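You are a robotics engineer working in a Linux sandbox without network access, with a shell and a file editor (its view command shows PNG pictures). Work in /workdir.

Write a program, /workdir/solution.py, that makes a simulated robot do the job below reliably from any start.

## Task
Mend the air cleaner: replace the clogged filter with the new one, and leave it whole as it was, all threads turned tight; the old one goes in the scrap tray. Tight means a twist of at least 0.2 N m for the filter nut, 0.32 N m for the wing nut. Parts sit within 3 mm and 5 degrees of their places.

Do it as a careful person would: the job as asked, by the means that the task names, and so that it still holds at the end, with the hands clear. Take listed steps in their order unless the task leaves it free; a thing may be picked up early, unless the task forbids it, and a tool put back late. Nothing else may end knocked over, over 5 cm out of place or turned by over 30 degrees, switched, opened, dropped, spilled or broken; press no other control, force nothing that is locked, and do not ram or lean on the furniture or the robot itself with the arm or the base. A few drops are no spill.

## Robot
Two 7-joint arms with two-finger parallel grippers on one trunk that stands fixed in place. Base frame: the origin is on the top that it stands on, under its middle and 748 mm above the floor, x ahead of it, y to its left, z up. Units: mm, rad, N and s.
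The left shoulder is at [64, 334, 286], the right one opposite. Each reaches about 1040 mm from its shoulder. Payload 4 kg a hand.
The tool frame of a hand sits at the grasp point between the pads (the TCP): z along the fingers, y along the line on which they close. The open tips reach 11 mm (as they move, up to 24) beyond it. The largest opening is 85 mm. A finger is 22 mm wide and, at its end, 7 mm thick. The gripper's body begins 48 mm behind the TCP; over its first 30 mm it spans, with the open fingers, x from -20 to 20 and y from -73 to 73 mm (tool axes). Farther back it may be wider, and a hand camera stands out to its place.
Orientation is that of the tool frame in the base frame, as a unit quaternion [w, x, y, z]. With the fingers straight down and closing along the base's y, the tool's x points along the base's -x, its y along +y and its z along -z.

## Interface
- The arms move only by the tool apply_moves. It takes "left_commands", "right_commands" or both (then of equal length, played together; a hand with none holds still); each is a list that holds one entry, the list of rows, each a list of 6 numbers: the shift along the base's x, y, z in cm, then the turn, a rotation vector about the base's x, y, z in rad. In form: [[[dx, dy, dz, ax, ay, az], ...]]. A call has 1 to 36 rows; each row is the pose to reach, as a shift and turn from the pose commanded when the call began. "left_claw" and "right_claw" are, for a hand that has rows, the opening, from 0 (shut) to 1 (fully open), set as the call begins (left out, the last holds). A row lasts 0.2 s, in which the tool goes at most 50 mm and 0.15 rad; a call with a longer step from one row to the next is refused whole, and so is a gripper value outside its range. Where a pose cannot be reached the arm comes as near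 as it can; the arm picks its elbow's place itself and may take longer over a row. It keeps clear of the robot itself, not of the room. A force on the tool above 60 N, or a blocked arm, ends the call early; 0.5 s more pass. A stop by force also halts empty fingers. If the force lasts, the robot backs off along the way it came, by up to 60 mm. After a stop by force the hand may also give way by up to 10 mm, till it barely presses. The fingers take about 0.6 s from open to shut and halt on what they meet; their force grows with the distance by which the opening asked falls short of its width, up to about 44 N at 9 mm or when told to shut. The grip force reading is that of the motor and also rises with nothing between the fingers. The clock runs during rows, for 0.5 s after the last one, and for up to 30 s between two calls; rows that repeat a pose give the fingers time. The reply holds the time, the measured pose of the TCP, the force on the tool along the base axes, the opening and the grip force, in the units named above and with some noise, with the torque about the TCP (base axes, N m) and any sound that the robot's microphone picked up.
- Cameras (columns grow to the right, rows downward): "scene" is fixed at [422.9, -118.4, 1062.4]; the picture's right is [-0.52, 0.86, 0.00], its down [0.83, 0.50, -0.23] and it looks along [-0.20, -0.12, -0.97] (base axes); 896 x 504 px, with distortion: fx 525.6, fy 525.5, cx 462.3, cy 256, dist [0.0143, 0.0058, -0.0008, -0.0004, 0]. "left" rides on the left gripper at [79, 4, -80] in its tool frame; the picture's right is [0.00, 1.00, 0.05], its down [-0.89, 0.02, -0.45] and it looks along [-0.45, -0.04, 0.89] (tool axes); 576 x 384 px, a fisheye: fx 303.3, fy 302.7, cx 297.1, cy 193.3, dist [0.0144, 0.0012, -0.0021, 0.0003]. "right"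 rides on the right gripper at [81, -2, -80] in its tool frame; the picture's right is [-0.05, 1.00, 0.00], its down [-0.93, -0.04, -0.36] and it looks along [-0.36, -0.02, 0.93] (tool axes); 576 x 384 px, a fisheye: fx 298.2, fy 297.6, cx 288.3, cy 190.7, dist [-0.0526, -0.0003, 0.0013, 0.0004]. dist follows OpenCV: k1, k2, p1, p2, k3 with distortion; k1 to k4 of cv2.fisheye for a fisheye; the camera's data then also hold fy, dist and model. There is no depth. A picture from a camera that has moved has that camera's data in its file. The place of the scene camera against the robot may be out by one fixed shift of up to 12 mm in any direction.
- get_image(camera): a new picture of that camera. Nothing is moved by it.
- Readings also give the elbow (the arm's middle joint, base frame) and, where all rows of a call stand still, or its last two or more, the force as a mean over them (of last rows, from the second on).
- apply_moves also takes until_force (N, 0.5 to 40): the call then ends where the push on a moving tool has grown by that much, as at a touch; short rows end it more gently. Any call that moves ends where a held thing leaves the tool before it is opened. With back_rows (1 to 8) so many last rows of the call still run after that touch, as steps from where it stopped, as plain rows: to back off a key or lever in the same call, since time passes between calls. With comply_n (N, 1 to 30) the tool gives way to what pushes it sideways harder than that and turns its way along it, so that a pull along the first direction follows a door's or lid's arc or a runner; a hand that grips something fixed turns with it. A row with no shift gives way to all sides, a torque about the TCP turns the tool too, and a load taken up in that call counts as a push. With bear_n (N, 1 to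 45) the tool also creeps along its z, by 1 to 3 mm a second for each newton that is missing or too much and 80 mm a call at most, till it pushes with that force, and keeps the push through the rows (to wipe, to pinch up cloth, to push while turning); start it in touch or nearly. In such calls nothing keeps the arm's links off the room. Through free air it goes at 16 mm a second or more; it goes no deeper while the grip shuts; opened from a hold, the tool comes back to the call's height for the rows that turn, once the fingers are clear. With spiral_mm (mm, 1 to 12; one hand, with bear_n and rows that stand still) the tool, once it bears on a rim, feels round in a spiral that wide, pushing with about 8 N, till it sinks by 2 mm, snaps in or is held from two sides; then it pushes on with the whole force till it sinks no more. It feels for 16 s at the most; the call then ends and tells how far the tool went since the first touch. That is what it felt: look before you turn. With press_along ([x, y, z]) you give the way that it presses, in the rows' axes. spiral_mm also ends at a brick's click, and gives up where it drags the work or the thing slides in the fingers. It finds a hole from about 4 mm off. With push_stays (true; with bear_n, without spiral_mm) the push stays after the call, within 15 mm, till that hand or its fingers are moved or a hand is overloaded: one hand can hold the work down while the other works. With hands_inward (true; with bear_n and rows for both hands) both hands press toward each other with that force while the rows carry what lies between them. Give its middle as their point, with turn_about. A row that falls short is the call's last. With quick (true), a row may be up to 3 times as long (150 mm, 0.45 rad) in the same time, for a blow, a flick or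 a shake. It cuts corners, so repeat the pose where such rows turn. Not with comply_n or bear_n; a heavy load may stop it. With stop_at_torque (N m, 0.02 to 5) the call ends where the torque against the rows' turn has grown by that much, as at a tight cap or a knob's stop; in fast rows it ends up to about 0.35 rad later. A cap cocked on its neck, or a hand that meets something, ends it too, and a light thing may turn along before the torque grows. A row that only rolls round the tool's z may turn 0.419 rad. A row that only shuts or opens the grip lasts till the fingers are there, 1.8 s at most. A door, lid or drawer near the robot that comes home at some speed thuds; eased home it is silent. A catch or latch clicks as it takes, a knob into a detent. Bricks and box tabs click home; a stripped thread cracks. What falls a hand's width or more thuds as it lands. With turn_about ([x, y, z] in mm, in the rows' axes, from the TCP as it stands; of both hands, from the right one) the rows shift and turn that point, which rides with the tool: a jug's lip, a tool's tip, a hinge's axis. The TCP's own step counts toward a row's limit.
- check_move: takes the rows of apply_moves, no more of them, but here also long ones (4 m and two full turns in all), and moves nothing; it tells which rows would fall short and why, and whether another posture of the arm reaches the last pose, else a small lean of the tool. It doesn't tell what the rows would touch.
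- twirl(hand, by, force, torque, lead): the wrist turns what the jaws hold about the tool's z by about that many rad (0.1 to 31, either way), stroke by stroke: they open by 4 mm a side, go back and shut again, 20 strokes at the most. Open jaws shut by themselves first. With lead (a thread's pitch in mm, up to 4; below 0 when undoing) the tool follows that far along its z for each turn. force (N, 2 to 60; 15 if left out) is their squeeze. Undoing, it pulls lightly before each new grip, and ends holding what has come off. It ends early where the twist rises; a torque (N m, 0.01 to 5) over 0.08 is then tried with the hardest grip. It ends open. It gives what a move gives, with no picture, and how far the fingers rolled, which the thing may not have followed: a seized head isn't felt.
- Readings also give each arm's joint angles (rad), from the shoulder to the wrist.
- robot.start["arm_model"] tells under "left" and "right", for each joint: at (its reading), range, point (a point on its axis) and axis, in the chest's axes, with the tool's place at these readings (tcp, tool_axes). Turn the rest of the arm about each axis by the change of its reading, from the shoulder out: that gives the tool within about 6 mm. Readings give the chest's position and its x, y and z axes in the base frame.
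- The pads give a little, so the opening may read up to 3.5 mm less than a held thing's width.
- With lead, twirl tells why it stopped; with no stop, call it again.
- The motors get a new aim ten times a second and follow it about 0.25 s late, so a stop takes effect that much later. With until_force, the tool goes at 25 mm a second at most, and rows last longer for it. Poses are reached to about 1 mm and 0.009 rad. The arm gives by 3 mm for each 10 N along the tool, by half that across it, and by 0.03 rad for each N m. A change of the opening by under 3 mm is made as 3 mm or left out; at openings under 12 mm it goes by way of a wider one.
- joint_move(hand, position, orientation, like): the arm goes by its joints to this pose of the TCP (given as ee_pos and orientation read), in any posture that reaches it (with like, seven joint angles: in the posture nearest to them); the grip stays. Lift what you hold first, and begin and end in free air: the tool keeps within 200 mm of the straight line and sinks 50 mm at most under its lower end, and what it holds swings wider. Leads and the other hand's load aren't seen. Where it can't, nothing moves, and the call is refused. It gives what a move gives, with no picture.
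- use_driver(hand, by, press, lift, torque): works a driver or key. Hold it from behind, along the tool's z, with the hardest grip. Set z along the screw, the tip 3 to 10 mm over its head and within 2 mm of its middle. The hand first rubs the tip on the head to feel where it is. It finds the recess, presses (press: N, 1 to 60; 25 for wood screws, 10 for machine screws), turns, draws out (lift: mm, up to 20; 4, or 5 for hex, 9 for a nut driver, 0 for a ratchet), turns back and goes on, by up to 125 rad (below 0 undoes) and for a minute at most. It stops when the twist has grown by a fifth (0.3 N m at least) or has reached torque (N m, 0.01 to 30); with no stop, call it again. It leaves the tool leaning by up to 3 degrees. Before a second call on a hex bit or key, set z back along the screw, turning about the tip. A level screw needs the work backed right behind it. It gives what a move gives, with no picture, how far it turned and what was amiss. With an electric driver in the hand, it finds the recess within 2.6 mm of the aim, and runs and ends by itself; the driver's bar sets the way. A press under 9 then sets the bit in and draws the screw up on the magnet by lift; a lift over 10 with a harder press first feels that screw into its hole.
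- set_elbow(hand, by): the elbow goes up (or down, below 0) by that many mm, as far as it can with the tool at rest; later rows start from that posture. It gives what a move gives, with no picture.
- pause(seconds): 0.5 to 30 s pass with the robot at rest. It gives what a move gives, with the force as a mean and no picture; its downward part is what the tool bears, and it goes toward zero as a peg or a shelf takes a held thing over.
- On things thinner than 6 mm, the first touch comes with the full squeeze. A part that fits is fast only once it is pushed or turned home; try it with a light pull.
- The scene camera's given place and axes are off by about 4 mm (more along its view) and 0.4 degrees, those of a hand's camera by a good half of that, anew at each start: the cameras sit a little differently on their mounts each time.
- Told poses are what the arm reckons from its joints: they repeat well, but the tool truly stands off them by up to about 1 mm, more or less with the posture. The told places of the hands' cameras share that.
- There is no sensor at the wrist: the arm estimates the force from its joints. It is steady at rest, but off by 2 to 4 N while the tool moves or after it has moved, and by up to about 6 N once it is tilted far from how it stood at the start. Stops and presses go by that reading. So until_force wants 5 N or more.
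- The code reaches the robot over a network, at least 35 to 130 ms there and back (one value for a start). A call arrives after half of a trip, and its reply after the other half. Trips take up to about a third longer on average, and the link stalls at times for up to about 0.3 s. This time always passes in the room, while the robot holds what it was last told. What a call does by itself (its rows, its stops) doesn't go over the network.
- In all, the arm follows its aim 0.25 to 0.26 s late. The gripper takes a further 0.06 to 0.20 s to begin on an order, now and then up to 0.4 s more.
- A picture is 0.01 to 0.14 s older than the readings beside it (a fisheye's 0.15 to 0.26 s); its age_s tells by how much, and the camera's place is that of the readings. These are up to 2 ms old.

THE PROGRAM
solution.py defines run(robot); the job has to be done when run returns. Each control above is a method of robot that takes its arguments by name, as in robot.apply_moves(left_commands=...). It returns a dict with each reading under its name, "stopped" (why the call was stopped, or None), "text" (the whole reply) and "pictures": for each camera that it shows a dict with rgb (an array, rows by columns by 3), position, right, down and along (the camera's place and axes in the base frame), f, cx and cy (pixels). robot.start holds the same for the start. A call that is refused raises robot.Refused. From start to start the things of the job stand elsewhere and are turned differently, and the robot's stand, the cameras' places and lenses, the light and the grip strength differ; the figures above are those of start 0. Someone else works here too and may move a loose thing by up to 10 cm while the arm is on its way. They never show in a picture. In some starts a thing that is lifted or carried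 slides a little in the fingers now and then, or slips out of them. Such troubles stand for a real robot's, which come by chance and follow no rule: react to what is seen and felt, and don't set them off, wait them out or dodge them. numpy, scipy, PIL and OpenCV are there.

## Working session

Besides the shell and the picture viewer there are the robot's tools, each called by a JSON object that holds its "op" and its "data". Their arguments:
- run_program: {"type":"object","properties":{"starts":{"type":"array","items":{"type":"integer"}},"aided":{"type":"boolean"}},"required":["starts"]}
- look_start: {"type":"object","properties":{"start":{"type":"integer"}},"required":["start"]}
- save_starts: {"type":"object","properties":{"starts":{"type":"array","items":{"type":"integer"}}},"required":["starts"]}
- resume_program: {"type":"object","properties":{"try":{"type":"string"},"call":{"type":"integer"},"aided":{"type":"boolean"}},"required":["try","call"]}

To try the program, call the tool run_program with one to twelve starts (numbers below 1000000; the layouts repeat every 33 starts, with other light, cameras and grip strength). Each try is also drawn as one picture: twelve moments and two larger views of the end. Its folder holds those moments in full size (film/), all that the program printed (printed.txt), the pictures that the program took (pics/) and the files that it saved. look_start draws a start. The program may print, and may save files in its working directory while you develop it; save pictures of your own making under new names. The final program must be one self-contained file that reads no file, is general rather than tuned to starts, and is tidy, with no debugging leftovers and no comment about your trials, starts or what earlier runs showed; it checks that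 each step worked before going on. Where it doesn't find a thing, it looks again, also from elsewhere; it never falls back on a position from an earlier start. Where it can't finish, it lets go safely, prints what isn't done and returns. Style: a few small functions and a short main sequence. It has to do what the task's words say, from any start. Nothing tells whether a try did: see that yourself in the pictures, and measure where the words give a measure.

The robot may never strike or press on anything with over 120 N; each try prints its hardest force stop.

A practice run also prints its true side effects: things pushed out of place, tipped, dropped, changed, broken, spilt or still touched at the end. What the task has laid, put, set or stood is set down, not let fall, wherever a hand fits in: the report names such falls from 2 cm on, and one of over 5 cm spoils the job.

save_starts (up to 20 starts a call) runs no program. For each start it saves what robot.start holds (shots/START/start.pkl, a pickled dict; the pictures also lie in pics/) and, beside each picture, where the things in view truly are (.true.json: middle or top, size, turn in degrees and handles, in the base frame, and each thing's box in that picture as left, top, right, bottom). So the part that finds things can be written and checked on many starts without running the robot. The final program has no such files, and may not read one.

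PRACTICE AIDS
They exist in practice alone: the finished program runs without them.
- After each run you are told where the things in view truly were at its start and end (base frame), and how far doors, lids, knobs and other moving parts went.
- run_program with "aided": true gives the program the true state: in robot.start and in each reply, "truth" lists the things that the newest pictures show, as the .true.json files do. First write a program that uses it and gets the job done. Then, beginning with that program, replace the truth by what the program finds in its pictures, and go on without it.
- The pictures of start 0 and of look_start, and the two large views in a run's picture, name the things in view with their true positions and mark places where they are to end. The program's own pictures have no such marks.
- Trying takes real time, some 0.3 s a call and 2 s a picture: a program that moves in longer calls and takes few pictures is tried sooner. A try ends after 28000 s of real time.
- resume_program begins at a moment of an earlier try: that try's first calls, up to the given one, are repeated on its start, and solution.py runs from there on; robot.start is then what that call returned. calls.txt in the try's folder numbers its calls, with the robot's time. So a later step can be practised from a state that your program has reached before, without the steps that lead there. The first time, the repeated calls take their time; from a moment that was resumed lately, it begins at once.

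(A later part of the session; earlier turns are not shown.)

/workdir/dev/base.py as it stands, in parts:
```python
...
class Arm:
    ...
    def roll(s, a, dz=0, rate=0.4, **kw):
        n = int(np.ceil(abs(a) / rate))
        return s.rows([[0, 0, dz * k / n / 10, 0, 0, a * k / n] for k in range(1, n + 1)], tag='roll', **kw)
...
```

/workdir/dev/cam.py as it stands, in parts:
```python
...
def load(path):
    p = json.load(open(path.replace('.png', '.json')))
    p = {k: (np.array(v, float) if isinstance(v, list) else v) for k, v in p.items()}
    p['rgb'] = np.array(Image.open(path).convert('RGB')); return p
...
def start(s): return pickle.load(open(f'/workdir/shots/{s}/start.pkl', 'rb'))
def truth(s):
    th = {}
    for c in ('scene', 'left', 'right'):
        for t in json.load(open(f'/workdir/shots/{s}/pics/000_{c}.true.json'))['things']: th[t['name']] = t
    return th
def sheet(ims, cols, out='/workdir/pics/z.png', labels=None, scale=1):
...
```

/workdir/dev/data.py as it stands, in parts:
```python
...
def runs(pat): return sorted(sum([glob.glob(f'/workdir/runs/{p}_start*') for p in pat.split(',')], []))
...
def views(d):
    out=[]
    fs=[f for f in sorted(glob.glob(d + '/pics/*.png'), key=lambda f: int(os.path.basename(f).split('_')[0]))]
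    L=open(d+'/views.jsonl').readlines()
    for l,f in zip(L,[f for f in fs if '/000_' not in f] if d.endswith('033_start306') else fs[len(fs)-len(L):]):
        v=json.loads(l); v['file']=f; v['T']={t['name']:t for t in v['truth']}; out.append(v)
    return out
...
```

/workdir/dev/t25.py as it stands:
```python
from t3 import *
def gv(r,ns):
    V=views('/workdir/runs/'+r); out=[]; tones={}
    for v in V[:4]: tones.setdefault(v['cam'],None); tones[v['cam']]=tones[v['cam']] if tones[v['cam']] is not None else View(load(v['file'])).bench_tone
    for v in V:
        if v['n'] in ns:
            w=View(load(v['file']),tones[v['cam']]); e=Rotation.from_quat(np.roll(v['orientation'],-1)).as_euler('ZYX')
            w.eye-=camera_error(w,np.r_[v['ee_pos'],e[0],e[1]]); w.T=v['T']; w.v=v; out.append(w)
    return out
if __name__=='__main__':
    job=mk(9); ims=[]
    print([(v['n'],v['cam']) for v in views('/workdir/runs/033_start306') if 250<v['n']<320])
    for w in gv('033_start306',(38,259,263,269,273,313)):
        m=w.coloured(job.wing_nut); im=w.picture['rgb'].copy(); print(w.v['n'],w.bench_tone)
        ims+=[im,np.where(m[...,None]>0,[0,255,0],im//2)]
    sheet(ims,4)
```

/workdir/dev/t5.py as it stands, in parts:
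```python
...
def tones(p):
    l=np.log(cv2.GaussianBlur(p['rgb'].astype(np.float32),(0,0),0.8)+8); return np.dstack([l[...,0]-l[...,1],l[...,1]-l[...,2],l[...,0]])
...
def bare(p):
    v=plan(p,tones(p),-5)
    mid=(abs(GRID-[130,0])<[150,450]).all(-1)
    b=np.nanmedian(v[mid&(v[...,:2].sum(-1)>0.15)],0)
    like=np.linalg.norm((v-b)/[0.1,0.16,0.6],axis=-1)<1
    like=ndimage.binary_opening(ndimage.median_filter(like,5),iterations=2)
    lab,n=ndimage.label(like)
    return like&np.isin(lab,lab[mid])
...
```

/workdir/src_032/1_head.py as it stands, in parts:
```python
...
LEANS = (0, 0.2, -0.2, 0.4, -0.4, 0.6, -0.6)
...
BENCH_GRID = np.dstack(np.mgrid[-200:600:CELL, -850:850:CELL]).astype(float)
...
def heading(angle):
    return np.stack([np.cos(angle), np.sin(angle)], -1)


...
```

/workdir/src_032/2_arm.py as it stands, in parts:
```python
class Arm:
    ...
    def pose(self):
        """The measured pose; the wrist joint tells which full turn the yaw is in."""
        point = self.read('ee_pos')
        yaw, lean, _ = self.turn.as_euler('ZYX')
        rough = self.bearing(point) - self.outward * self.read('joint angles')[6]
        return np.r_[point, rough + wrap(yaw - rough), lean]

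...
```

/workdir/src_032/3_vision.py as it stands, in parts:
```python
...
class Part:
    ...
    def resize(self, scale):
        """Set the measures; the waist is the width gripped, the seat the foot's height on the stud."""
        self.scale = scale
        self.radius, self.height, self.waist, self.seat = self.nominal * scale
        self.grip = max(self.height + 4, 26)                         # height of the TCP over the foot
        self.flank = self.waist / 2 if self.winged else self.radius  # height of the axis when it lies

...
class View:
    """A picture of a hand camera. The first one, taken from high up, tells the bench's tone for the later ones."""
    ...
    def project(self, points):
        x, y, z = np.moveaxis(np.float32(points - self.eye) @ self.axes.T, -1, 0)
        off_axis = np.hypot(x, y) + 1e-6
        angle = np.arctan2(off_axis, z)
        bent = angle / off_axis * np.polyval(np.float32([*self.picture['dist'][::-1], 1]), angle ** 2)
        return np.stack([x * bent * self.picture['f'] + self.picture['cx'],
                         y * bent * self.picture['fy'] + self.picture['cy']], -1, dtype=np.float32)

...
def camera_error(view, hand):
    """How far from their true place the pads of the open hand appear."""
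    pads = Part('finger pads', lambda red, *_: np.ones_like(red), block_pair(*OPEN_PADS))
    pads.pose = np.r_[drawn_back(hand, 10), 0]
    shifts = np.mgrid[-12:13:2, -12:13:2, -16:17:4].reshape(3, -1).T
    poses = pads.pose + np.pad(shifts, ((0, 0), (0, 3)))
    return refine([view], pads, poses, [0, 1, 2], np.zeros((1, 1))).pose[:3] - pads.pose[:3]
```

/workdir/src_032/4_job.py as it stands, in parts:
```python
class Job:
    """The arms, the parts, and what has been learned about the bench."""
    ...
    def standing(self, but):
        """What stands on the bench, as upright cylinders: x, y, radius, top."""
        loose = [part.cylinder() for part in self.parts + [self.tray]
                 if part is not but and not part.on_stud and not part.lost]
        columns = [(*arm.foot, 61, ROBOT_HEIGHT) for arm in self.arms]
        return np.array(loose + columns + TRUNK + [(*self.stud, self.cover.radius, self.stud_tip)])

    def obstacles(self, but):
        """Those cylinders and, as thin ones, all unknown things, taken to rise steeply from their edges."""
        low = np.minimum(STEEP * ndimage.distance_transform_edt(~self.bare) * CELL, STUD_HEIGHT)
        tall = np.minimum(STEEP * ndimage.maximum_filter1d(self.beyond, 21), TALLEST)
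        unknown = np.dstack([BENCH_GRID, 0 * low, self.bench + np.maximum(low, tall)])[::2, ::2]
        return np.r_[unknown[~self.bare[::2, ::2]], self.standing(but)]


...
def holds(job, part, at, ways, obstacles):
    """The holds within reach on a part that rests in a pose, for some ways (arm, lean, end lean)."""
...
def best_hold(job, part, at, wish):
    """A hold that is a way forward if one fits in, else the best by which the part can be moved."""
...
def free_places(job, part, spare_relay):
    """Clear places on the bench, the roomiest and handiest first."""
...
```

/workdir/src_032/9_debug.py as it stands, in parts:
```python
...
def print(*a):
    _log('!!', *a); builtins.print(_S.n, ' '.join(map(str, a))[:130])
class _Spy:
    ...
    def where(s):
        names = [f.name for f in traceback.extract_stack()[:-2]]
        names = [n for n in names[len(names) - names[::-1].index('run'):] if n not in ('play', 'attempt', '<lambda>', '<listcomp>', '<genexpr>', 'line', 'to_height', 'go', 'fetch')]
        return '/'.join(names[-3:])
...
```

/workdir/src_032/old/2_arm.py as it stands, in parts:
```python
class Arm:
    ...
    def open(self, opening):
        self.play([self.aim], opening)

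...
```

View /workdir/pics/z.png

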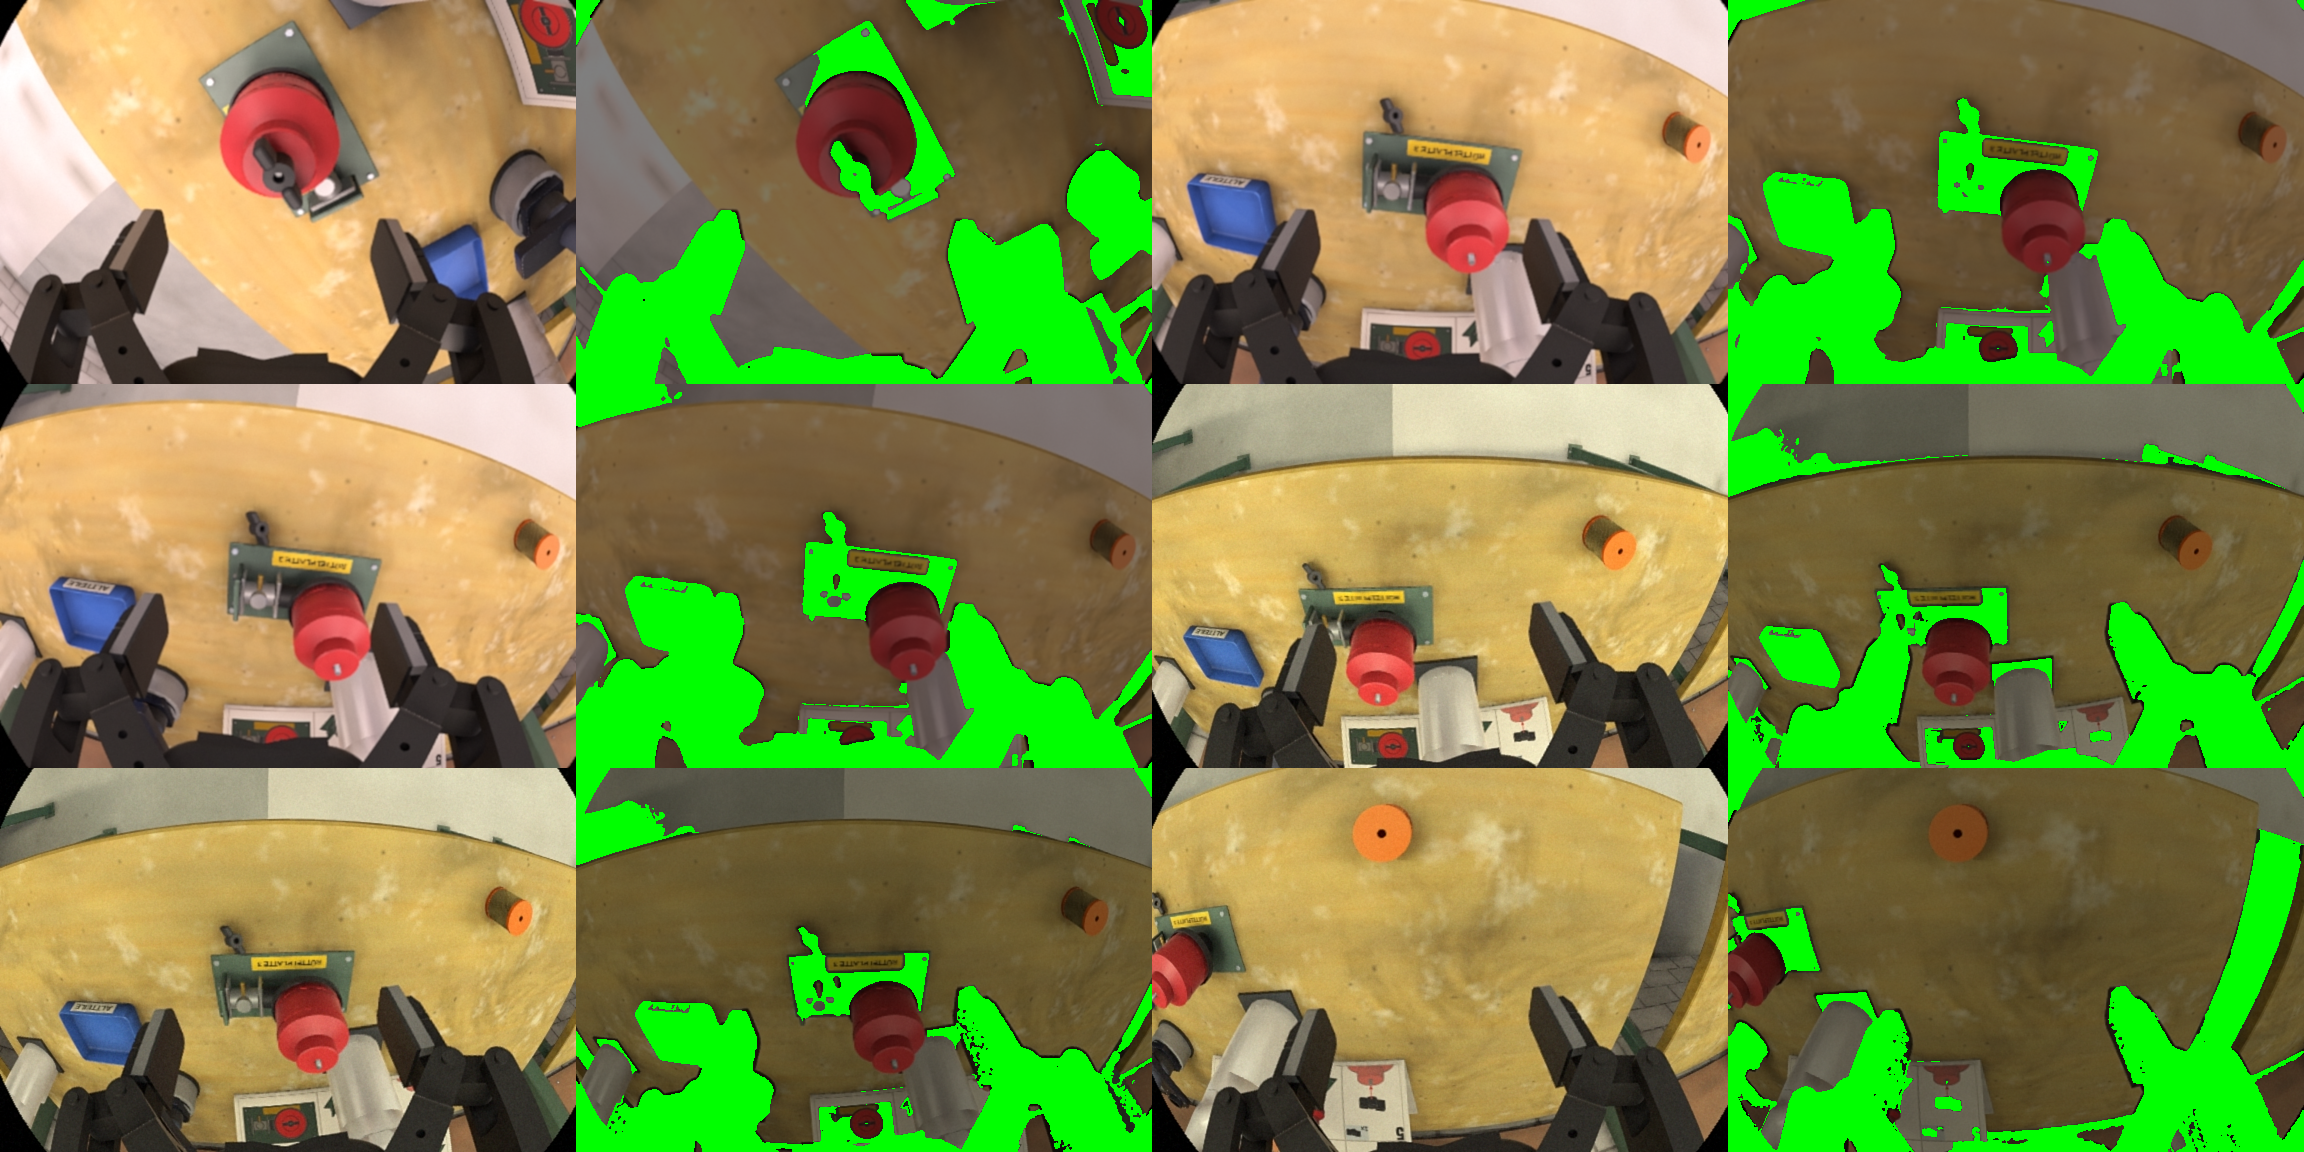

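```bash
cd /workdir/dev; cat > t26.py <<'E'
from t25 import *
def restore(r,n):
    state=pickle.load(open(f'/workdir/runs/{r}/state_{n}.pkl','rb')); job=Job(types.SimpleNamespace(start=start(num(r)%33),Refused=KeyError)); job.__dict__.update(state['job']); job.resize(job.scale)
    job.bare = np.unpackbits(state['bare'])[:job.bare.size].reshape(job.bare.shape) > 0; job.main = job.arms[state['main']]
    x = BENCH_GRID[..., 0]; job.beyond = x - np.maximum.accumulate(np.where(job.bare | (x < job.stud[0] + 90), x, x.min()))
    for p, (p.pose, p.on_stud, p.lost) in zip(job.parts + [job.tray], state['parts']): pass
    return job
if __name__=='__main__':
    job=restore('033_start297',201); print(job.relay,job.tray.pose,job.main.side,[a.foot for a in job.arms])
    S=3; px=lambda xy:tuple(((np.array(xy)[:2]-BENCH_GRID[0,0])/5*S)[::-1].astype(int).tolist())
    im=cv2.resize(np.dstack([job.bare*90]*3).astype(np.uint8),None,fx=S,fy=S,interpolation=0)
    for x,y,r,t in job.standing(None): cv2.circle(im,px((x,y)),int(r/5*S),(255,255,255),1)
    ob=job.obstacles(job.old)
    for xy in free_places(job,job.old,False):
        at=np.r_[xy,job.bench+job.old.height/2,0,0,0]
        m=[max([h.merit for h in holds(job,job.old,at,[(a,0,0)],ob)],default=-99)>0 for a in job.arms]
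        cv2.circle(im,px(xy),2,(255*int(m[0]),255*int(m[1]),60),-1)
    cv2.circle(im,px(job.relay),6,(0,255,255),2)
    floor=job.bench+4; h=best_hold(job,job.old,np.r_[job.tray.pose[:2],floor+job.old.height/2,0,0,0],(job.main,0)); print(h.merit,h.arm.side,h.pose)
    for a in job.arms: print(a.side,[(l,round(max([h.merit for h in holds(job,job.old,np.r_[job.tray.pose[:2],floor+job.old.height/2,0,0,0],[(a,l,l)],ob)],default=-999))) for l in LEANS])
    W=gv('033_start297',(14,20,22,205,209))
    sheet([im[::-1,::-1]]+[w.picture['rgb'] for w in W][:3],2)
E
python t26.py;  sed -n '/== 201/,$p' ../runs/033_start297/log.txt | cut -c1-170 | head -40
```

```text
[240. -90.] [179.08  64.97  18.     0.     0.     0.  ] left [array([ 60., 330.]), array([  60., -330.])]
30.620496158770806 right [179.08  64.97  62.62   1.28   0.  ]
left [(0, -15), (0.2, 27), (-0.2, 22), (0.4, 23), (-0.4, 19), (0.6, 21), (-0.6, 17)]
right [(0, 31), (0.2, 27), (-0.2, 27), (0.4, 23), (-0.4, 22), (0.6, 21), (-0.6, 19)]
== 201 scrap clogged filter bench=-7.4 scale=1.033 stud=82.2 -188.3 -0.85 1.95
203 386 l look_round/overlook/travel p=219.0 20.0 249.5 y=0.00 F=0 4 -0 Tz=0.02 w=85.3 q=1.4 0.2 0.4 1.9 -0.1 1.1 -1.0
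204 387 l look_round/overlook/look p=218.9 19.8 249.3 y=0.00 F=0 3 1 Tz=0.03 w=85.3
207 393 l overlook/park/travel p=199.9 700.6 399.6 y=1.20 F=0 1 -1 Tz=-0.08 w=85.3 q=1.0 -0.4 1.8 1.4 0.4 1.7 -0.4
209 400 r look_round/overlook/travel p=219.2 109.9 248.5 y=0.00 F=0 0 1 Tz=0.00 w=85.3 q=0.9 0.5 -0.6 1.5 0.3 1.2 -1.5
210 401 r look_round/overlook/look p=219.2 110.0 248.7 y=0.00 F=-0 0 1 Tz=-0.01 w=85.3
213 408 r take_off/park/travel p=200.2 -699.5 399.4 y=-1.19 F=-1 1 2 Tz=-0.10 w=85.3 q=-0.7 0.2 0.7 1.4 -0.1 1.6 0.2
214 409 l take_off/travel/unwind p=199.9 699.8 399.7 y=1.20 F=1 2 -1 Tz=-0.05 w=85.3
215 joint_move {'hand': 'left', 'position': [258.91518984661263, 580.6646110807947, 380.0], 'orientation': [5.5136483084885744e-17, 0.9004471023526769, 0.4349655341112302
217 421 l pick/take_off/travel p=81.1 -188.2 208.1 y=0.00 F=-0 2 2 Tz=-0.14 w=85.3 q=1.1 0.7 -0.7 1.4 0.4 1.2 -1.9
218 422 l pick/take_off/align p=81.3 -187.8 208.4 y=0.01 F=-0 2 2 Tz=-0.13 w=85.3
219 422 l pick/take_off/align p=82.8 -189.1 208.9 y=-0.00 F=-0 1 -0 Tz=-0.12 w=85.3
220 424 l scrap/pick/take_off p=82.3 -189.1 138.7 y=-0.00 F=-2 1 -1 Tz=0.04 w=85.3
221 426 l pick/take_off/touch p=82.3 -188.3 108.7 y=-0.00 F=0 2 -1 Tz=-0.09 w=85.3
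222 427 l pick/take_off/grasp p=82.6 -188.6 109.0 y=-0.00 F=-1 3 0 Tz=0.02 w=57.2
223 430 l scrap/pick/take_off p=82.6 -188.5 228.1 y=-0.00 F=-1 1 -1 Tz=-0.09 w=57.2
!! scrap: there is no free place for the clogged filter
!! scrap: there is no free place for the clogged filter
!! scrap: there is no free place for the clogged filter
!! scrap: there is no free place for the clogged filter
!! scrap: there is no free place for the clogged filter
!! scrap: there is no free place for the clogged filter
224 439 l free_hands/touch p=82.7 -188.3 108.7 y=-0.00 F=-2 0 2 Tz=-0.04 w=57.2 TOUCH
225 440 l free_hands/release p=82.7 -188.3 108.7 y=-0.00 F=-2 -0 1 Tz=-0.04 w=83.7
226 442 l free_hands/release p=82.7 -188.5 153.7 y=-0.00 F=-1 0 -1 Tz=0.04 w=83.7
228 444 l look_round/overlook/travel p=214.1 19.4 249.3 y=-0.00 F=-1 -2 -1 Tz=-0.07 w=83.7 q=0.4 0.3 -0.8 1.9 0.2 1.1 -1.3
229 445 l look_round/overlook/look p=214.2 19.3 249.2 y=-0.00 F=-0 -0 -0 Tz=-0.04 w=83.7
232 451 l overlook/park/travel p=199.7 700.2 399.5 y=1.20 F=0 -0 -1 Tz=0.03 w=83.7 q=-1.0 0.2 0.3 1.3 -0.1 1.6 0.1
234 458 r look_round/overlook/travel p=213.2 108.4 249.1 y=0.01 F=-0 -0 2 Tz=-0.12 w=85.3 q=0.9 0.5 -0.6 1.5 0.3 1.2 -1.5
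235 459 r look_round/overlook/look p=213.2 108.4 248.9 y=0.01 F=-0 -0 2 Tz=-0.11 w=85.3
238 462 r look_round/overlook/travel p=323.2 -149.2 263.1 y=0.01 F=0 2 1 Tz=-0.11 w=85.3 q=0.2 0.1 -0.4 1.9 0.0 1.1 -0.6
239 463 r look_round/overlook/look p=323.2 -149.3 263.1 y=0.01 F=0 2 1 Tz=-0.10 w=85.3
242 467 r overlook/park/travel p=199.3 -700.9 400.0 y=-1.19 F=0 2 1 Tz=-0.07 w=85.3 q=-0.8 0.2 0.5 1.3 -0.1 1.6 0.1
244 474 l look_round/overlook/travel p=199.8 -143.7 248.5 y=-0.00 F=-0 1 1 Tz=-0.12 w=83.7 q=0.8 0.6 -0.8 1.4 0.5 1.3 -1.7
245 474 l look_round/overlook/look p=200.3 -144.0 249.0 y=-0.00 F=-1 0 0 Tz=-0.13 w=83.7
246 FIT clogged filter x2 0.47/0.47 at 82 -188 73 yaw=0 tilt=0 16s 
248 492 l look_round/overlook/travel p=185.6 -257.4 248.5 y=-0.00 F=-0 2 0 Tz=-0.08 w=83.7 q=1.1 0.9 -0.7 0.9 0.5 1.5 -1.6
249 493 l look_round/overlook/look p=185.4 -257.0 248.9 y=-0.00 F=-1 1 0 Tz=-0.09 w=83.7
252 494 l look_round/overlook/travel p=199.8 -234.8 248.9 y=-0.00 F=-1 2 -1 Tz=-0.02 w=83.7 q=1.0 0.8 -0.8 1.0 0.5 1.5 -1.6
253 495 l look_round/overlook/look p=200.2 -235.0 248.9 y=-0.00 F=-3 1 0 Tz=-0.08 w=83.7
```

View /workdir/pics/z.png

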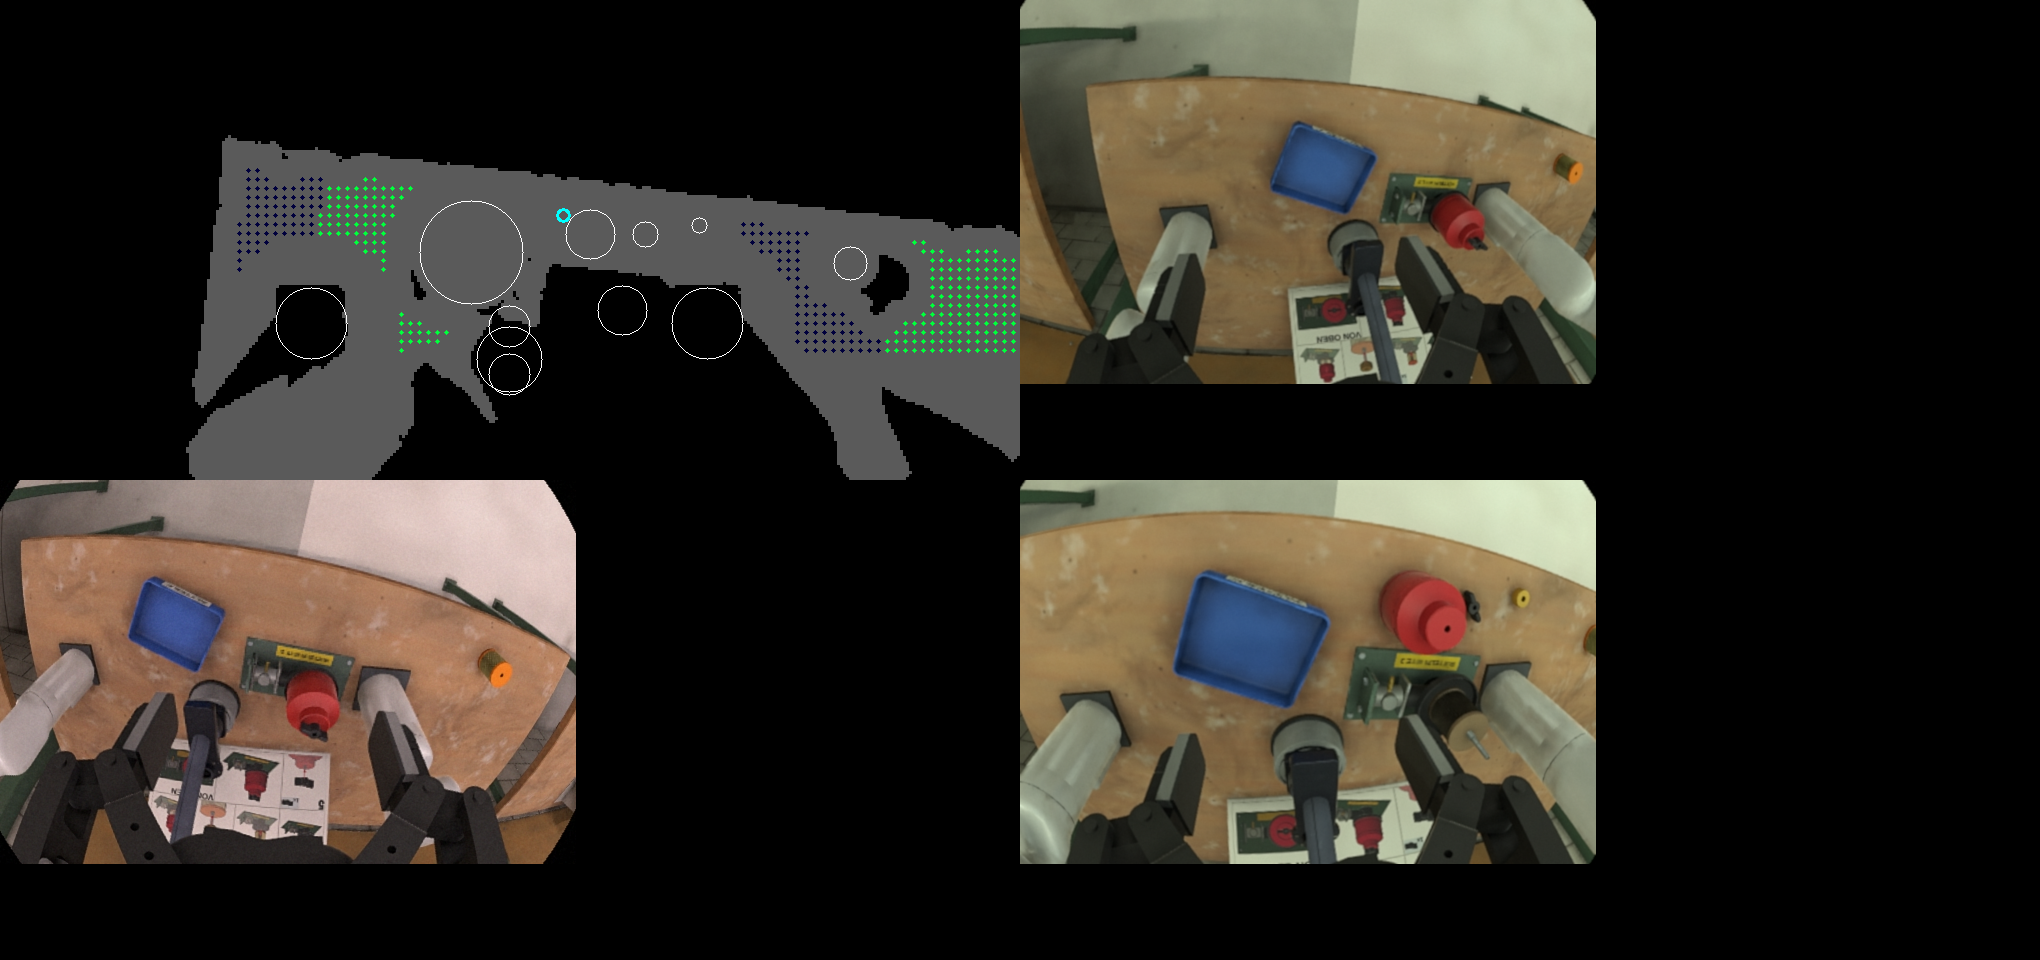

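{"op": "save_starts", "data": {"starts": [1000,1001,1002,1003,1004,1005,1006,1007,1008,1009,1010,1011,1012,1013,1014,1015,1016,1017,1018,1019]}}

```text
shots/1000: start.pkl, pics/000_scene.true.json, pics/000_right.true.json, pics/000_left.true.json
shots/1001: start.pkl, pics/000_scene.true.json, pics/000_right.true.json, pics/000_left.true.json
shots/1002: start.pkl, pics/000_scene.true.json, pics/000_right.true.json, pics/000_left.true.json
shots/1003: start.pkl, pics/000_scene.true.json, pics/000_right.true.json, pics/000_left.true.json
shots/1004: start.pkl, pics/000_scene.true.json, pics/000_right.true.json, pics/000_left.true.json
shots/1005: start.pkl, pics/000_scene.true.json, pics/000_right.true.json, pics/000_left.true.json
shots/1006: start.pkl, pics/000_scene.true.json, pics/000_right.true.json, pics/000_left.true.json
shots/1007: start.pkl, pics/000_scene.true.json, pics/000_right.true.json, pics/000_left.true.json
shots/1008: start.pkl, pics/000_scene.true.json, pics/000_right.true.json, pics/000_left.true.json
shots/1009: start.pkl, pics/000_scene.true.json, pics/000_right.true.json, pics/000_left.true.json
shots/1010: start.pkl, pics/000_scene.true.json, pics/000_right.true.json, pics/000_left.true.json
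shots/1011: start.pkl, pics/000_scene.true.json, pics/000_right.true.json, pics/000_left.true.json
shots/1012: start.pkl, pics/000_scene.true.json, pics/000_right.true.json, pics/000_left.true.json
shots/1013: start.pkl, pics/000_scene.true.json, pics/000_right.true.json, pics/000_left.true.json
shots/1014: start.pkl, pics/000_scene.true.json, pics/000_right.true.json, pics/000_left.true.json
shots/1015: start.pkl, pics/000_scene.true.json, pics/000_right.true.json, pics/000_left.true.json
shots/1016: start.pkl, pics/000_scene.true.json, pics/000_right.true.json, pics/000_left.true.json
shots/1017: start.pkl, pics/000_scene.true.json, pics/000_right.true.json, pics/000_left.true.json
shots/1018: start.pkl, pics/000_scene.true.json, pics/000_right.true.json, pics/000_left.true.json
shots/1019: start.pkl, pics/000_scene.true.json, pics/000_right.true.json, pics/000_left.true.json
```

```bash
cd /workdir; ls shots | wc -l; cat shots/1000/pics/000_left.true.json | head -c 900
```

```text
53
{"time_s": 0.0, "things": [{"name": "new filter", "centre": [257.0, 236.0, 24.0], "size": [53.0, 53.0, 57.0], "yaw": -46.0, "tilt": 0, "foot_top_z": [-4.0, 53.0], "box": [295, 73, 332, 109]}, {"name": "filter cover", "centre": [149.0, 67.0, 86.0], "size": [78.0, 78.0, 89.0], "yaw": -84.0, "tilt": 0, "foot_top_z": [41.0, 130.0], "box": [165, -15, 237, 48]}, {"name": "wing nut", "centre": [149.0, 67.0, 141.0], "size": [42.0, 17.0, 19.0], "yaw": 79.0, "tilt": 0, "foot_top_z": [132.0, 151.0], "box": [166, 0, 203, 20]}, {"name": "cleaner scrap", "top": [282.0, -182.0, -1.0], "size": [140.0, 117.0], "yaw": -56.0}, {"name": "scrap tray", "centre": [282.0, -182.0, 12.0], "size": [146.0, 123.0, 33.0], "yaw": -56.0, "tilt": 0, "foot_top_z": [-4.0, 29.0], "box": [58, 48, 143, 147]}, {"name": "leaflet",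 "centre": [454.0, 193.0, 134.0], "size": [438.0, 201.0, 277.0], "yaw": -102.0, "tilt": 0, "foot_t
```

{"op": "save_starts", "data": {"starts": [1020,1021,1022,1023,1024,1025,1026,1027,1028,1029,1030,1031,1032,1033,1034,1035,1036,1037,1038,1039]}}

```text
shots/1020: start.pkl, pics/000_scene.true.json, pics/000_right.true.json, pics/000_left.true.json
shots/1021: start.pkl, pics/000_scene.true.json, pics/000_right.true.json, pics/000_left.true.json
shots/1022: start.pkl, pics/000_scene.true.json, pics/000_right.true.json, pics/000_left.true.json
shots/1023: start.pkl, pics/000_scene.true.json, pics/000_right.true.json, pics/000_left.true.json
shots/1024: start.pkl, pics/000_scene.true.json, pics/000_right.true.json, pics/000_left.true.json
shots/1025: start.pkl, pics/000_scene.true.json, pics/000_right.true.json, pics/000_left.true.json
shots/1026: start.pkl, pics/000_scene.true.json, pics/000_right.true.json, pics/000_left.true.json
shots/1027: start.pkl, pics/000_scene.true.json, pics/000_right.true.json, pics/000_left.true.json
shots/1028: start.pkl, pics/000_scene.true.json, pics/000_right.true.json, pics/000_left.true.json
shots/1029: start.pkl, pics/000_scene.true.json, pics/000_right.true.json, pics/000_left.true.json
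shots/1030: start.pkl, pics/000_scene.true.json, pics/000_right.true.json, pics/000_left.true.json
shots/1031: start.pkl, pics/000_scene.true.json, pics/000_right.true.json, pics/000_left.true.json
shots/1032: start.pkl, pics/000_scene.true.json, pics/000_right.true.json, pics/000_left.true.json
shots/1033: start.pkl, pics/000_scene.true.json, pics/000_right.true.json, pics/000_left.true.json
shots/1034: start.pkl, pics/000_scene.true.json, pics/000_right.true.json, pics/000_left.true.json
shots/1035: start.pkl, pics/000_scene.true.json, pics/000_right.true.json, pics/000_left.true.json
shots/1036: start.pkl, pics/000_scene.true.json, pics/000_right.true.json, pics/000_left.true.json
shots/1037: start.pkl, pics/000_scene.true.json, pics/000_right.true.json, pics/000_left.true.json
shots/1038: start.pkl, pics/000_scene.true.json, pics/000_right.true.json, pics/000_left.true.json
shots/1039: start.pkl, pics/000_scene.true.json, pics/000_right.true.json, pics/000_left.true.json
```

{"op": "save_starts", "data": {"starts": [1040,1041,1042,1043,1044,1045,1046,1047,1048,1049,1050,1051,1052,1053,1054,1055,1056,1057,1058,1059]}}

```text
shots/1040: start.pkl, pics/000_scene.true.json, pics/000_right.true.json, pics/000_left.true.json
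shots/1041: start.pkl, pics/000_scene.true.json, pics/000_right.true.json, pics/000_left.true.json
shots/1042: start.pkl, pics/000_scene.true.json, pics/000_right.true.json, pics/000_left.true.json
shots/1043: start.pkl, pics/000_scene.true.json, pics/000_right.true.json, pics/000_left.true.json
shots/1044: start.pkl, pics/000_scene.true.json, pics/000_right.true.json, pics/000_left.true.json
shots/1045: start.pkl, pics/000_scene.true.json, pics/000_right.true.json, pics/000_left.true.json
shots/1046: start.pkl, pics/000_scene.true.json, pics/000_right.true.json, pics/000_left.true.json
shots/1047: start.pkl, pics/000_scene.true.json, pics/000_right.true.json, pics/000_left.true.json
shots/1048: start.pkl, pics/000_scene.true.json, pics/000_right.true.json, pics/000_left.true.json
shots/1049: start.pkl, pics/000_scene.true.json, pics/000_right.true.json, pics/000_left.true.json
shots/1050: start.pkl, pics/000_scene.true.json, pics/000_right.true.json, pics/000_left.true.json
shots/1051: start.pkl, pics/000_scene.true.json, pics/000_right.true.json, pics/000_left.true.json
shots/1052: start.pkl, pics/000_scene.true.json, pics/000_right.true.json, pics/000_left.true.json
shots/1053: start.pkl, pics/000_scene.true.json, pics/000_right.true.json, pics/000_left.true.json
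shots/1054: start.pkl, pics/000_scene.true.json, pics/000_right.true.json, pics/000_left.true.json
shots/1055: start.pkl, pics/000_scene.true.json, pics/000_right.true.json, pics/000_left.true.json
shots/1056: start.pkl, pics/000_scene.true.json, pics/000_right.true.json, pics/000_left.true.json
shots/1057: start.pkl, pics/000_scene.true.json, pics/000_right.true.json, pics/000_left.true.json
shots/1058: start.pkl, pics/000_scene.true.json, pics/000_right.true.json, pics/000_left.true.json
shots/1059: start.pkl, pics/000_scene.true.json, pics/000_right.true.json, pics/000_left.true.json
```

{"op": "save_starts", "data": {"starts": [1060,1061,1062,1063,1064,1065,1066,1067,1068,1069,1070,1071,1072,1073,1074,1075,1076,1077,1078,1079]}}

```text
shots/1060: start.pkl, pics/000_scene.true.json, pics/000_right.true.json, pics/000_left.true.json
shots/1061: start.pkl, pics/000_scene.true.json, pics/000_right.true.json, pics/000_left.true.json
shots/1062: start.pkl, pics/000_scene.true.json, pics/000_right.true.json, pics/000_left.true.json
shots/1063: start.pkl, pics/000_scene.true.json, pics/000_right.true.json, pics/000_left.true.json
shots/1064: start.pkl, pics/000_scene.true.json, pics/000_right.true.json, pics/000_left.true.json
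shots/1065: start.pkl, pics/000_scene.true.json, pics/000_right.true.json, pics/000_left.true.json
shots/1066: start.pkl, pics/000_scene.true.json, pics/000_right.true.json, pics/000_left.true.json
shots/1067: start.pkl, pics/000_scene.true.json, pics/000_right.true.json, pics/000_left.true.json
shots/1068: start.pkl, pics/000_scene.true.json, pics/000_right.true.json, pics/000_left.true.json
shots/1069: start.pkl, pics/000_scene.true.json, pics/000_right.true.json, pics/000_left.true.json
shots/1070: start.pkl, pics/000_scene.true.json, pics/000_right.true.json, pics/000_left.true.json
shots/1071: start.pkl, pics/000_scene.true.json, pics/000_right.true.json, pics/000_left.true.json
shots/1072: start.pkl, pics/000_scene.true.json, pics/000_right.true.json, pics/000_left.true.json
shots/1073: start.pkl, pics/000_scene.true.json, pics/000_right.true.json, pics/000_left.true.json
shots/1074: start.pkl, pics/000_scene.true.json, pics/000_right.true.json, pics/000_left.true.json
shots/1075: start.pkl, pics/000_scene.true.json, pics/000_right.true.json, pics/000_left.true.json
shots/1076: start.pkl, pics/000_scene.true.json, pics/000_right.true.json, pics/000_left.true.json
shots/1077: start.pkl, pics/000_scene.true.json, pics/000_right.true.json, pics/000_left.true.json
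shots/1078: start.pkl, pics/000_scene.true.json, pics/000_right.true.json, pics/000_left.true.json
shots/1079: start.pkl, pics/000_scene.true.json, pics/000_right.true.json, pics/000_left.true.json
```

{"op": "save_starts", "data": {"starts": [1080,1081,1082,1083,1084,1085,1086,1087,1088,1089,1090,1091,1092,1093,1094,1095,1096,1097,1098,1099]}}

```text
shots/1080: start.pkl, pics/000_scene.true.json, pics/000_right.true.json, pics/000_left.true.json
shots/1081: start.pkl, pics/000_scene.true.json, pics/000_right.true.json, pics/000_left.true.json
shots/1082: start.pkl, pics/000_scene.true.json, pics/000_right.true.json, pics/000_left.true.json
shots/1083: start.pkl, pics/000_scene.true.json, pics/000_right.true.json, pics/000_left.true.json
shots/1084: start.pkl, pics/000_scene.true.json, pics/000_right.true.json, pics/000_left.true.json
shots/1085: start.pkl, pics/000_scene.true.json, pics/000_right.true.json, pics/000_left.true.json
shots/1086: start.pkl, pics/000_scene.true.json, pics/000_right.true.json, pics/000_left.true.json
shots/1087: start.pkl, pics/000_scene.true.json, pics/000_right.true.json, pics/000_left.true.json
shots/1088: start.pkl, pics/000_scene.true.json, pics/000_right.true.json, pics/000_left.true.json
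shots/1089: start.pkl, pics/000_scene.true.json, pics/000_right.true.json, pics/000_left.true.json
shots/1090: start.pkl, pics/000_scene.true.json, pics/000_right.true.json, pics/000_left.true.json
shots/1091: start.pkl, pics/000_scene.true.json, pics/000_right.true.json, pics/000_left.true.json
shots/1092: start.pkl, pics/000_scene.true.json, pics/000_right.true.json, pics/000_left.true.json
shots/1093: start.pkl, pics/000_scene.true.json, pics/000_right.true.json, pics/000_left.true.json
shots/1094: start.pkl, pics/000_scene.true.json, pics/000_right.true.json, pics/000_left.true.json
shots/1095: start.pkl, pics/000_scene.true.json, pics/000_right.true.json, pics/000_left.true.json
shots/1096: start.pkl, pics/000_scene.true.json, pics/000_right.true.json, pics/000_left.true.json
shots/1097: start.pkl, pics/000_scene.true.json, pics/000_right.true.json, pics/000_left.true.json
shots/1098: start.pkl, pics/000_scene.true.json, pics/000_right.true.json, pics/000_left.true.json
shots/1099: start.pkl, pics/000_scene.true.json, pics/000_right.true.json, pics/000_left.true.json
```

```bash
cd /workdir/dev; cat > t27.py <<'E'
# colour statistics per camera: gripper, tray floor, wing nut, plate, cover, new filter
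from t25 import *
from multiprocessing import Pool
def samp(w,P):
    uv=w.project(np.array(P,float)).round().astype(int); ok=(uv[:,0]>20)&(uv[:,0]<556)&(uv[:,1]>5)&(uv[:,1]<215)
    return np.median(w.tones[uv[ok,1],uv[ok,0]],0) if ok.all() else np.full(3,np.nan)
def ring(c,r,z): return [np.r_[np.array(c[:2])+r*heading(a),z] for a in np.arange(8)*np.pi/4]
def grip(pic):
    rgb=cv2.blur(np.float32(pic['rgb']),(7,7))[250:,60:-60].reshape(-1,3); s=rgb.sum(1)
    d=rgb[(s<np.percentile(s,25))&(s>15)].mean(0); l=np.log(d)
    return np.array([l[0]-l[1],l[1]-l[2],np.log(d[0]+8)])
def stats(pics,T):
    out={k:[] for k in ('grip','bench','tray','cover','new')}
    for p in pics:
        w=View(p); out['grip'].append(grip(p)); out['bench'].append(w.bench_tone)
        t=T['cleaner scrap']['top']; out['tray'].append(samp(w,ring(t,15,t[2])))
        t=T['filter cover']; out['cover'].append(samp(w,ring(t['centre'],17,t['foot_top_z'][1])))
        t=T['new filter']; out['new'].append(samp(w,ring(t['centre'],15,t['foot_top_z'][1])))
    return {k:np.nanmedian(v,0) for k,v in out.items()}
def one(d):
    if isinstance(d,int): return [(d,c,stats([start(d)['pictures'][c]],truth(d%33))) for c in ('left','right')]
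    V=views(d)[:4]; return [(d[-12:],c,stats([load(v['file']) for v in V if v['cam']==c],truth(num(d)%33))) for c in ('left','right')]
if __name__=='__main__':
    import warnings; warnings.simplefilter('ignore')
    with Pool(4) as P: R=sum(P.map(one,list(range(33))+list(range(1000,1100))+runs('024,026,030,031,032,033')),[])
    pickle.dump(R,open('col.pkl','wb'))
    A={k:np.array([r[2][k] for r in R]) for k in R[0][2]}
    pc=lambda x:np.nanpercentile(x,[0,2,10,50,90,98,100])
    for k in A:
        for i,n in enumerate(('red','yel','light')): print(k,n,(~np.isnan(A[k][:,i])).sum(),pc(A[k][:,i]),'minus grip',pc(A[k][:,i]-A['grip'][:,i]))
    print('blue',pc(A['tray'][:,:2].sum(1)),pc((A['tray']-A['grip'])[:,:2].sum(1)))
E
time python t27.py
```

```text
grip red 410 [-0.1  -0.03  0.04  0.13  0.24  0.3   0.42] minus grip [0. 0. 0. 0. 0. 0. 0.]
grip yel 410 [-0.08  0.01  0.05  0.16  0.29  0.42  0.5 ] minus grip [0. 0. 0. 0. 0. 0. 0.]
grip light 410 [3.25 3.51 3.63 3.89 4.14 4.29 4.5 ] minus grip [0. 0. 0. 0. 0. 0. 0.]
bench red 410 [-0.01  0.    0.09  0.19  0.29  0.36  0.45] minus grip [-0.21 -0.1  -0.05  0.06  0.15  0.2   0.24]
bench yel 410 [0.   0.04 0.14 0.27 0.45 0.55 0.67] minus grip [-0.24 -0.16 -0.05  0.12  0.28  0.37  0.48]
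bench light 410 [0.   4.86 5.01 5.22 5.43 5.52 5.57] minus grip [-4.14  0.82  1.1   1.32  1.55  1.67  1.78]
tray red 211 [-0.61 -0.6  -0.51 -0.39 -0.26 -0.21 -0.16] minus grip [-0.77 -0.7  -0.63 -0.53 -0.42 -0.38 -0.34]
tray yel 211 [-0.63 -0.57 -0.51 -0.4  -0.3  -0.22 -0.11] minus grip [-0.9  -0.83 -0.73 -0.56 -0.44 -0.39 -0.23]
tray light 211 [3.52 4.09 4.2  4.49 4.71 4.81 5.07] minus grip [-0.18  0.17  0.35  0.62  0.89  1.    1.13]
cover red 52 [0.25 0.32 0.49 0.77 0.98 1.12 1.12] minus grip [0.18 0.25 0.32 0.66 0.87 1.   1.05]
cover yel 52 [-0.12 -0.12 -0.07  0.14  0.3   0.45  0.79] minus grip [-0.36 -0.28 -0.18 -0.04  0.19  0.43  0.5 ]
cover light 52 [4.19 4.41 4.6  4.91 5.23 5.39 5.51] minus grip [0.38 0.4  0.8  1.12 1.53 1.62 1.62]
new red 165 [0.18 0.33 0.43 0.57 0.72 0.82 0.96] minus grip [0.07 0.15 0.24 0.46 0.59 0.69 0.83]
new yel 165 [0.27 0.28 0.34 0.56 0.84 1.2  1.94] minus grip [-0.12  0.03  0.13  0.4   0.69  1.13  1.92]
new light 165 [4.94 5.23 5.35 5.51 5.57 5.57 5.57] minus grip [1.16 1.32 1.41 1.62 1.85 1.95 2.07]
blue [-1.15 -1.08 -0.98 -0.77 -0.64 -0.55 -0.36] [-1.54 -1.45 -1.33 -1.08 -0.93 -0.85 -0.7 ]
real	0m8.233s
user	0m12.124s
sys	0m3.321s
```

```bash
cd /workdir/dev; cat > t28.py <<'E'
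from t27 import *
def gtone(w):
    t=w.tones[250:,60:-60].reshape(-1,3); return np.median(t[t[:,2]<np.percentile(t[:,2],30)],0)
def one(d):
    out=[]; V=views(d)
    for v in V:
        if 'overlook' not in v['where']: continue
        t=v['T'].get('wing nut'); T=truth(num(d)%33)
        if not t or t['centre'][2]>40: continue
        w=View(load(v['file'])); e=Rotation.from_quat(np.roll(v['orientation'],-1)).as_euler('ZYX'); w.eye-=camera_error(w,np.r_[v['ee_pos'],e[0],e[1]])
        c=T['filter cover']['centre']; b=T['new filter']['foot_top_z'][0]
        P=np.array([np.r_[c[0]+x,c[1]+y,b+4] for x in (35,40) for y in range(-45,46,10)]); uv=w.project(P).round().astype(int)
        pl=np.full(3,np.nan)
        if ((uv>10)&(uv<[560,215])).all():
            q=w.tones[uv[:,1],uv[:,0]]; q=q[(q[:,0]<0.15)&(q[:,1]<0.35)]
            if len(q)>8: pl=np.median(q,0)
        out.append((d[-12:],v['n'],dict(grip=gtone(w),bench=w.bench_tone,wing=samp(w,ring(t['centre'],6,t['centre'][2]+3)),plate=pl)))
        if len(out)>3: break
    return out
with Pool(4) as P: R=sum(P.map(one,runs('018,024,026,030,031')),[])
A={k:np.array([r[2][k] for r in R]) for k in R[0][2]}
for k in A: A[k]=np.c_[A[k],A[k][:,1]-A[k][:,0]]
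pc=lambda x:np.nanpercentile(x,[0,2,10,50,90,98,100])
for k in A:
    for i,n in enumerate(('red','yel','light','green')): print(k,n,(~np.isnan(A[k][:,i])).sum(),pc(A[k][:,i]),'-grip',pc(A[k][:,i]-A['grip'][:,i]),*(['-bench',pc(A[k][:,i]-A['bench'][:,i])] if i==2 else []))
E
time python t28.py
```

```text
grip red 192 [-0.07 -0.02  0.03  0.11  0.21  0.27  0.3 ] -grip [0. 0. 0. 0. 0. 0. 0.]
grip yel 192 [-0.07 -0.    0.04  0.12  0.23  0.32  0.33] -grip [0. 0. 0. 0. 0. 0. 0.]
grip light 192 [3.38 3.52 3.6  3.8  3.99 4.07 4.13] -grip [0. 0. 0. 0. 0. 0. 0.] -bench [-1.73 -1.7  -1.57 -1.32 -1.16 -1.01 -0.98]
grip green 192 [-0.12 -0.11 -0.07  0.02  0.1   0.14  0.18] -grip [0. 0. 0. 0. 0. 0. 0.]
bench red 192 [0.02 0.02 0.1  0.19 0.29 0.37 0.45] -grip [-0.08 -0.05 -0.02  0.06  0.19  0.22  0.27]
bench yel 192 [0.02 0.07 0.12 0.22 0.4  0.46 0.46] -grip [-0.1  -0.07 -0.05  0.11  0.26  0.35  0.4 ]
bench light 192 [4.75 4.85 4.91 5.14 5.36 5.44 5.48] -grip [0.98 1.01 1.16 1.32 1.57 1.7  1.73] -bench [0. 0. 0. 0. 0. 0. 0.]
bench green 192 [-0.29 -0.25 -0.13  0.04  0.26  0.3   0.33] -grip [-0.24 -0.18 -0.12  0.01  0.22  0.26  0.27]
wing red 141 [-0.04 -0.03 -0.02  0.08  0.16  0.56  0.72] -grip [-0.13 -0.12 -0.11 -0.07  0.01  0.55  0.79]
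wing yel 141 [-0.07 -0.07 -0.01  0.05  0.12  0.27  0.34] -grip [-0.2  -0.18 -0.16 -0.09 -0.02  0.21  0.29]
wing light 141 [3.45 3.79 3.98 4.32 4.68 5.55 5.57] -grip [-0.21  0.16  0.24  0.51  0.79  1.48  1.54] -bench [-1.43 -1.28 -1.09 -0.84 -0.56  0.24  0.29]
wing green 141 [-0.43 -0.24 -0.12 -0.04  0.08  0.1   0.12] -grip [-0.5  -0.34 -0.09 -0.03  0.    0.02  0.04]
plate red 67 [-0.17 -0.16 -0.14 -0.07  0.01  0.02  0.02] -grip [-0.28 -0.28 -0.24 -0.2  -0.17 -0.16 -0.15]
plate yel 67 [-0.02 -0.01  0.05  0.11  0.2   0.26  0.29] -grip [-0.13 -0.12 -0.1  -0.04  0.02  0.04  0.04]
plate light 67 [3.93 4.06 4.12 4.34 4.52 4.6  4.63] -grip [0.23 0.24 0.29 0.54 0.77 0.88 0.9 ] -bench [-1.23 -1.15 -1.01 -0.84 -0.59 -0.52 -0.45]
plate green 67 [0.06 0.06 0.08 0.19 0.33 0.35 0.35] -grip [0.06 0.07 0.09 0.15 0.25 0.27 0.27]
real	0m14.397s
user	0m26.410s
sys	0m1.076s
```

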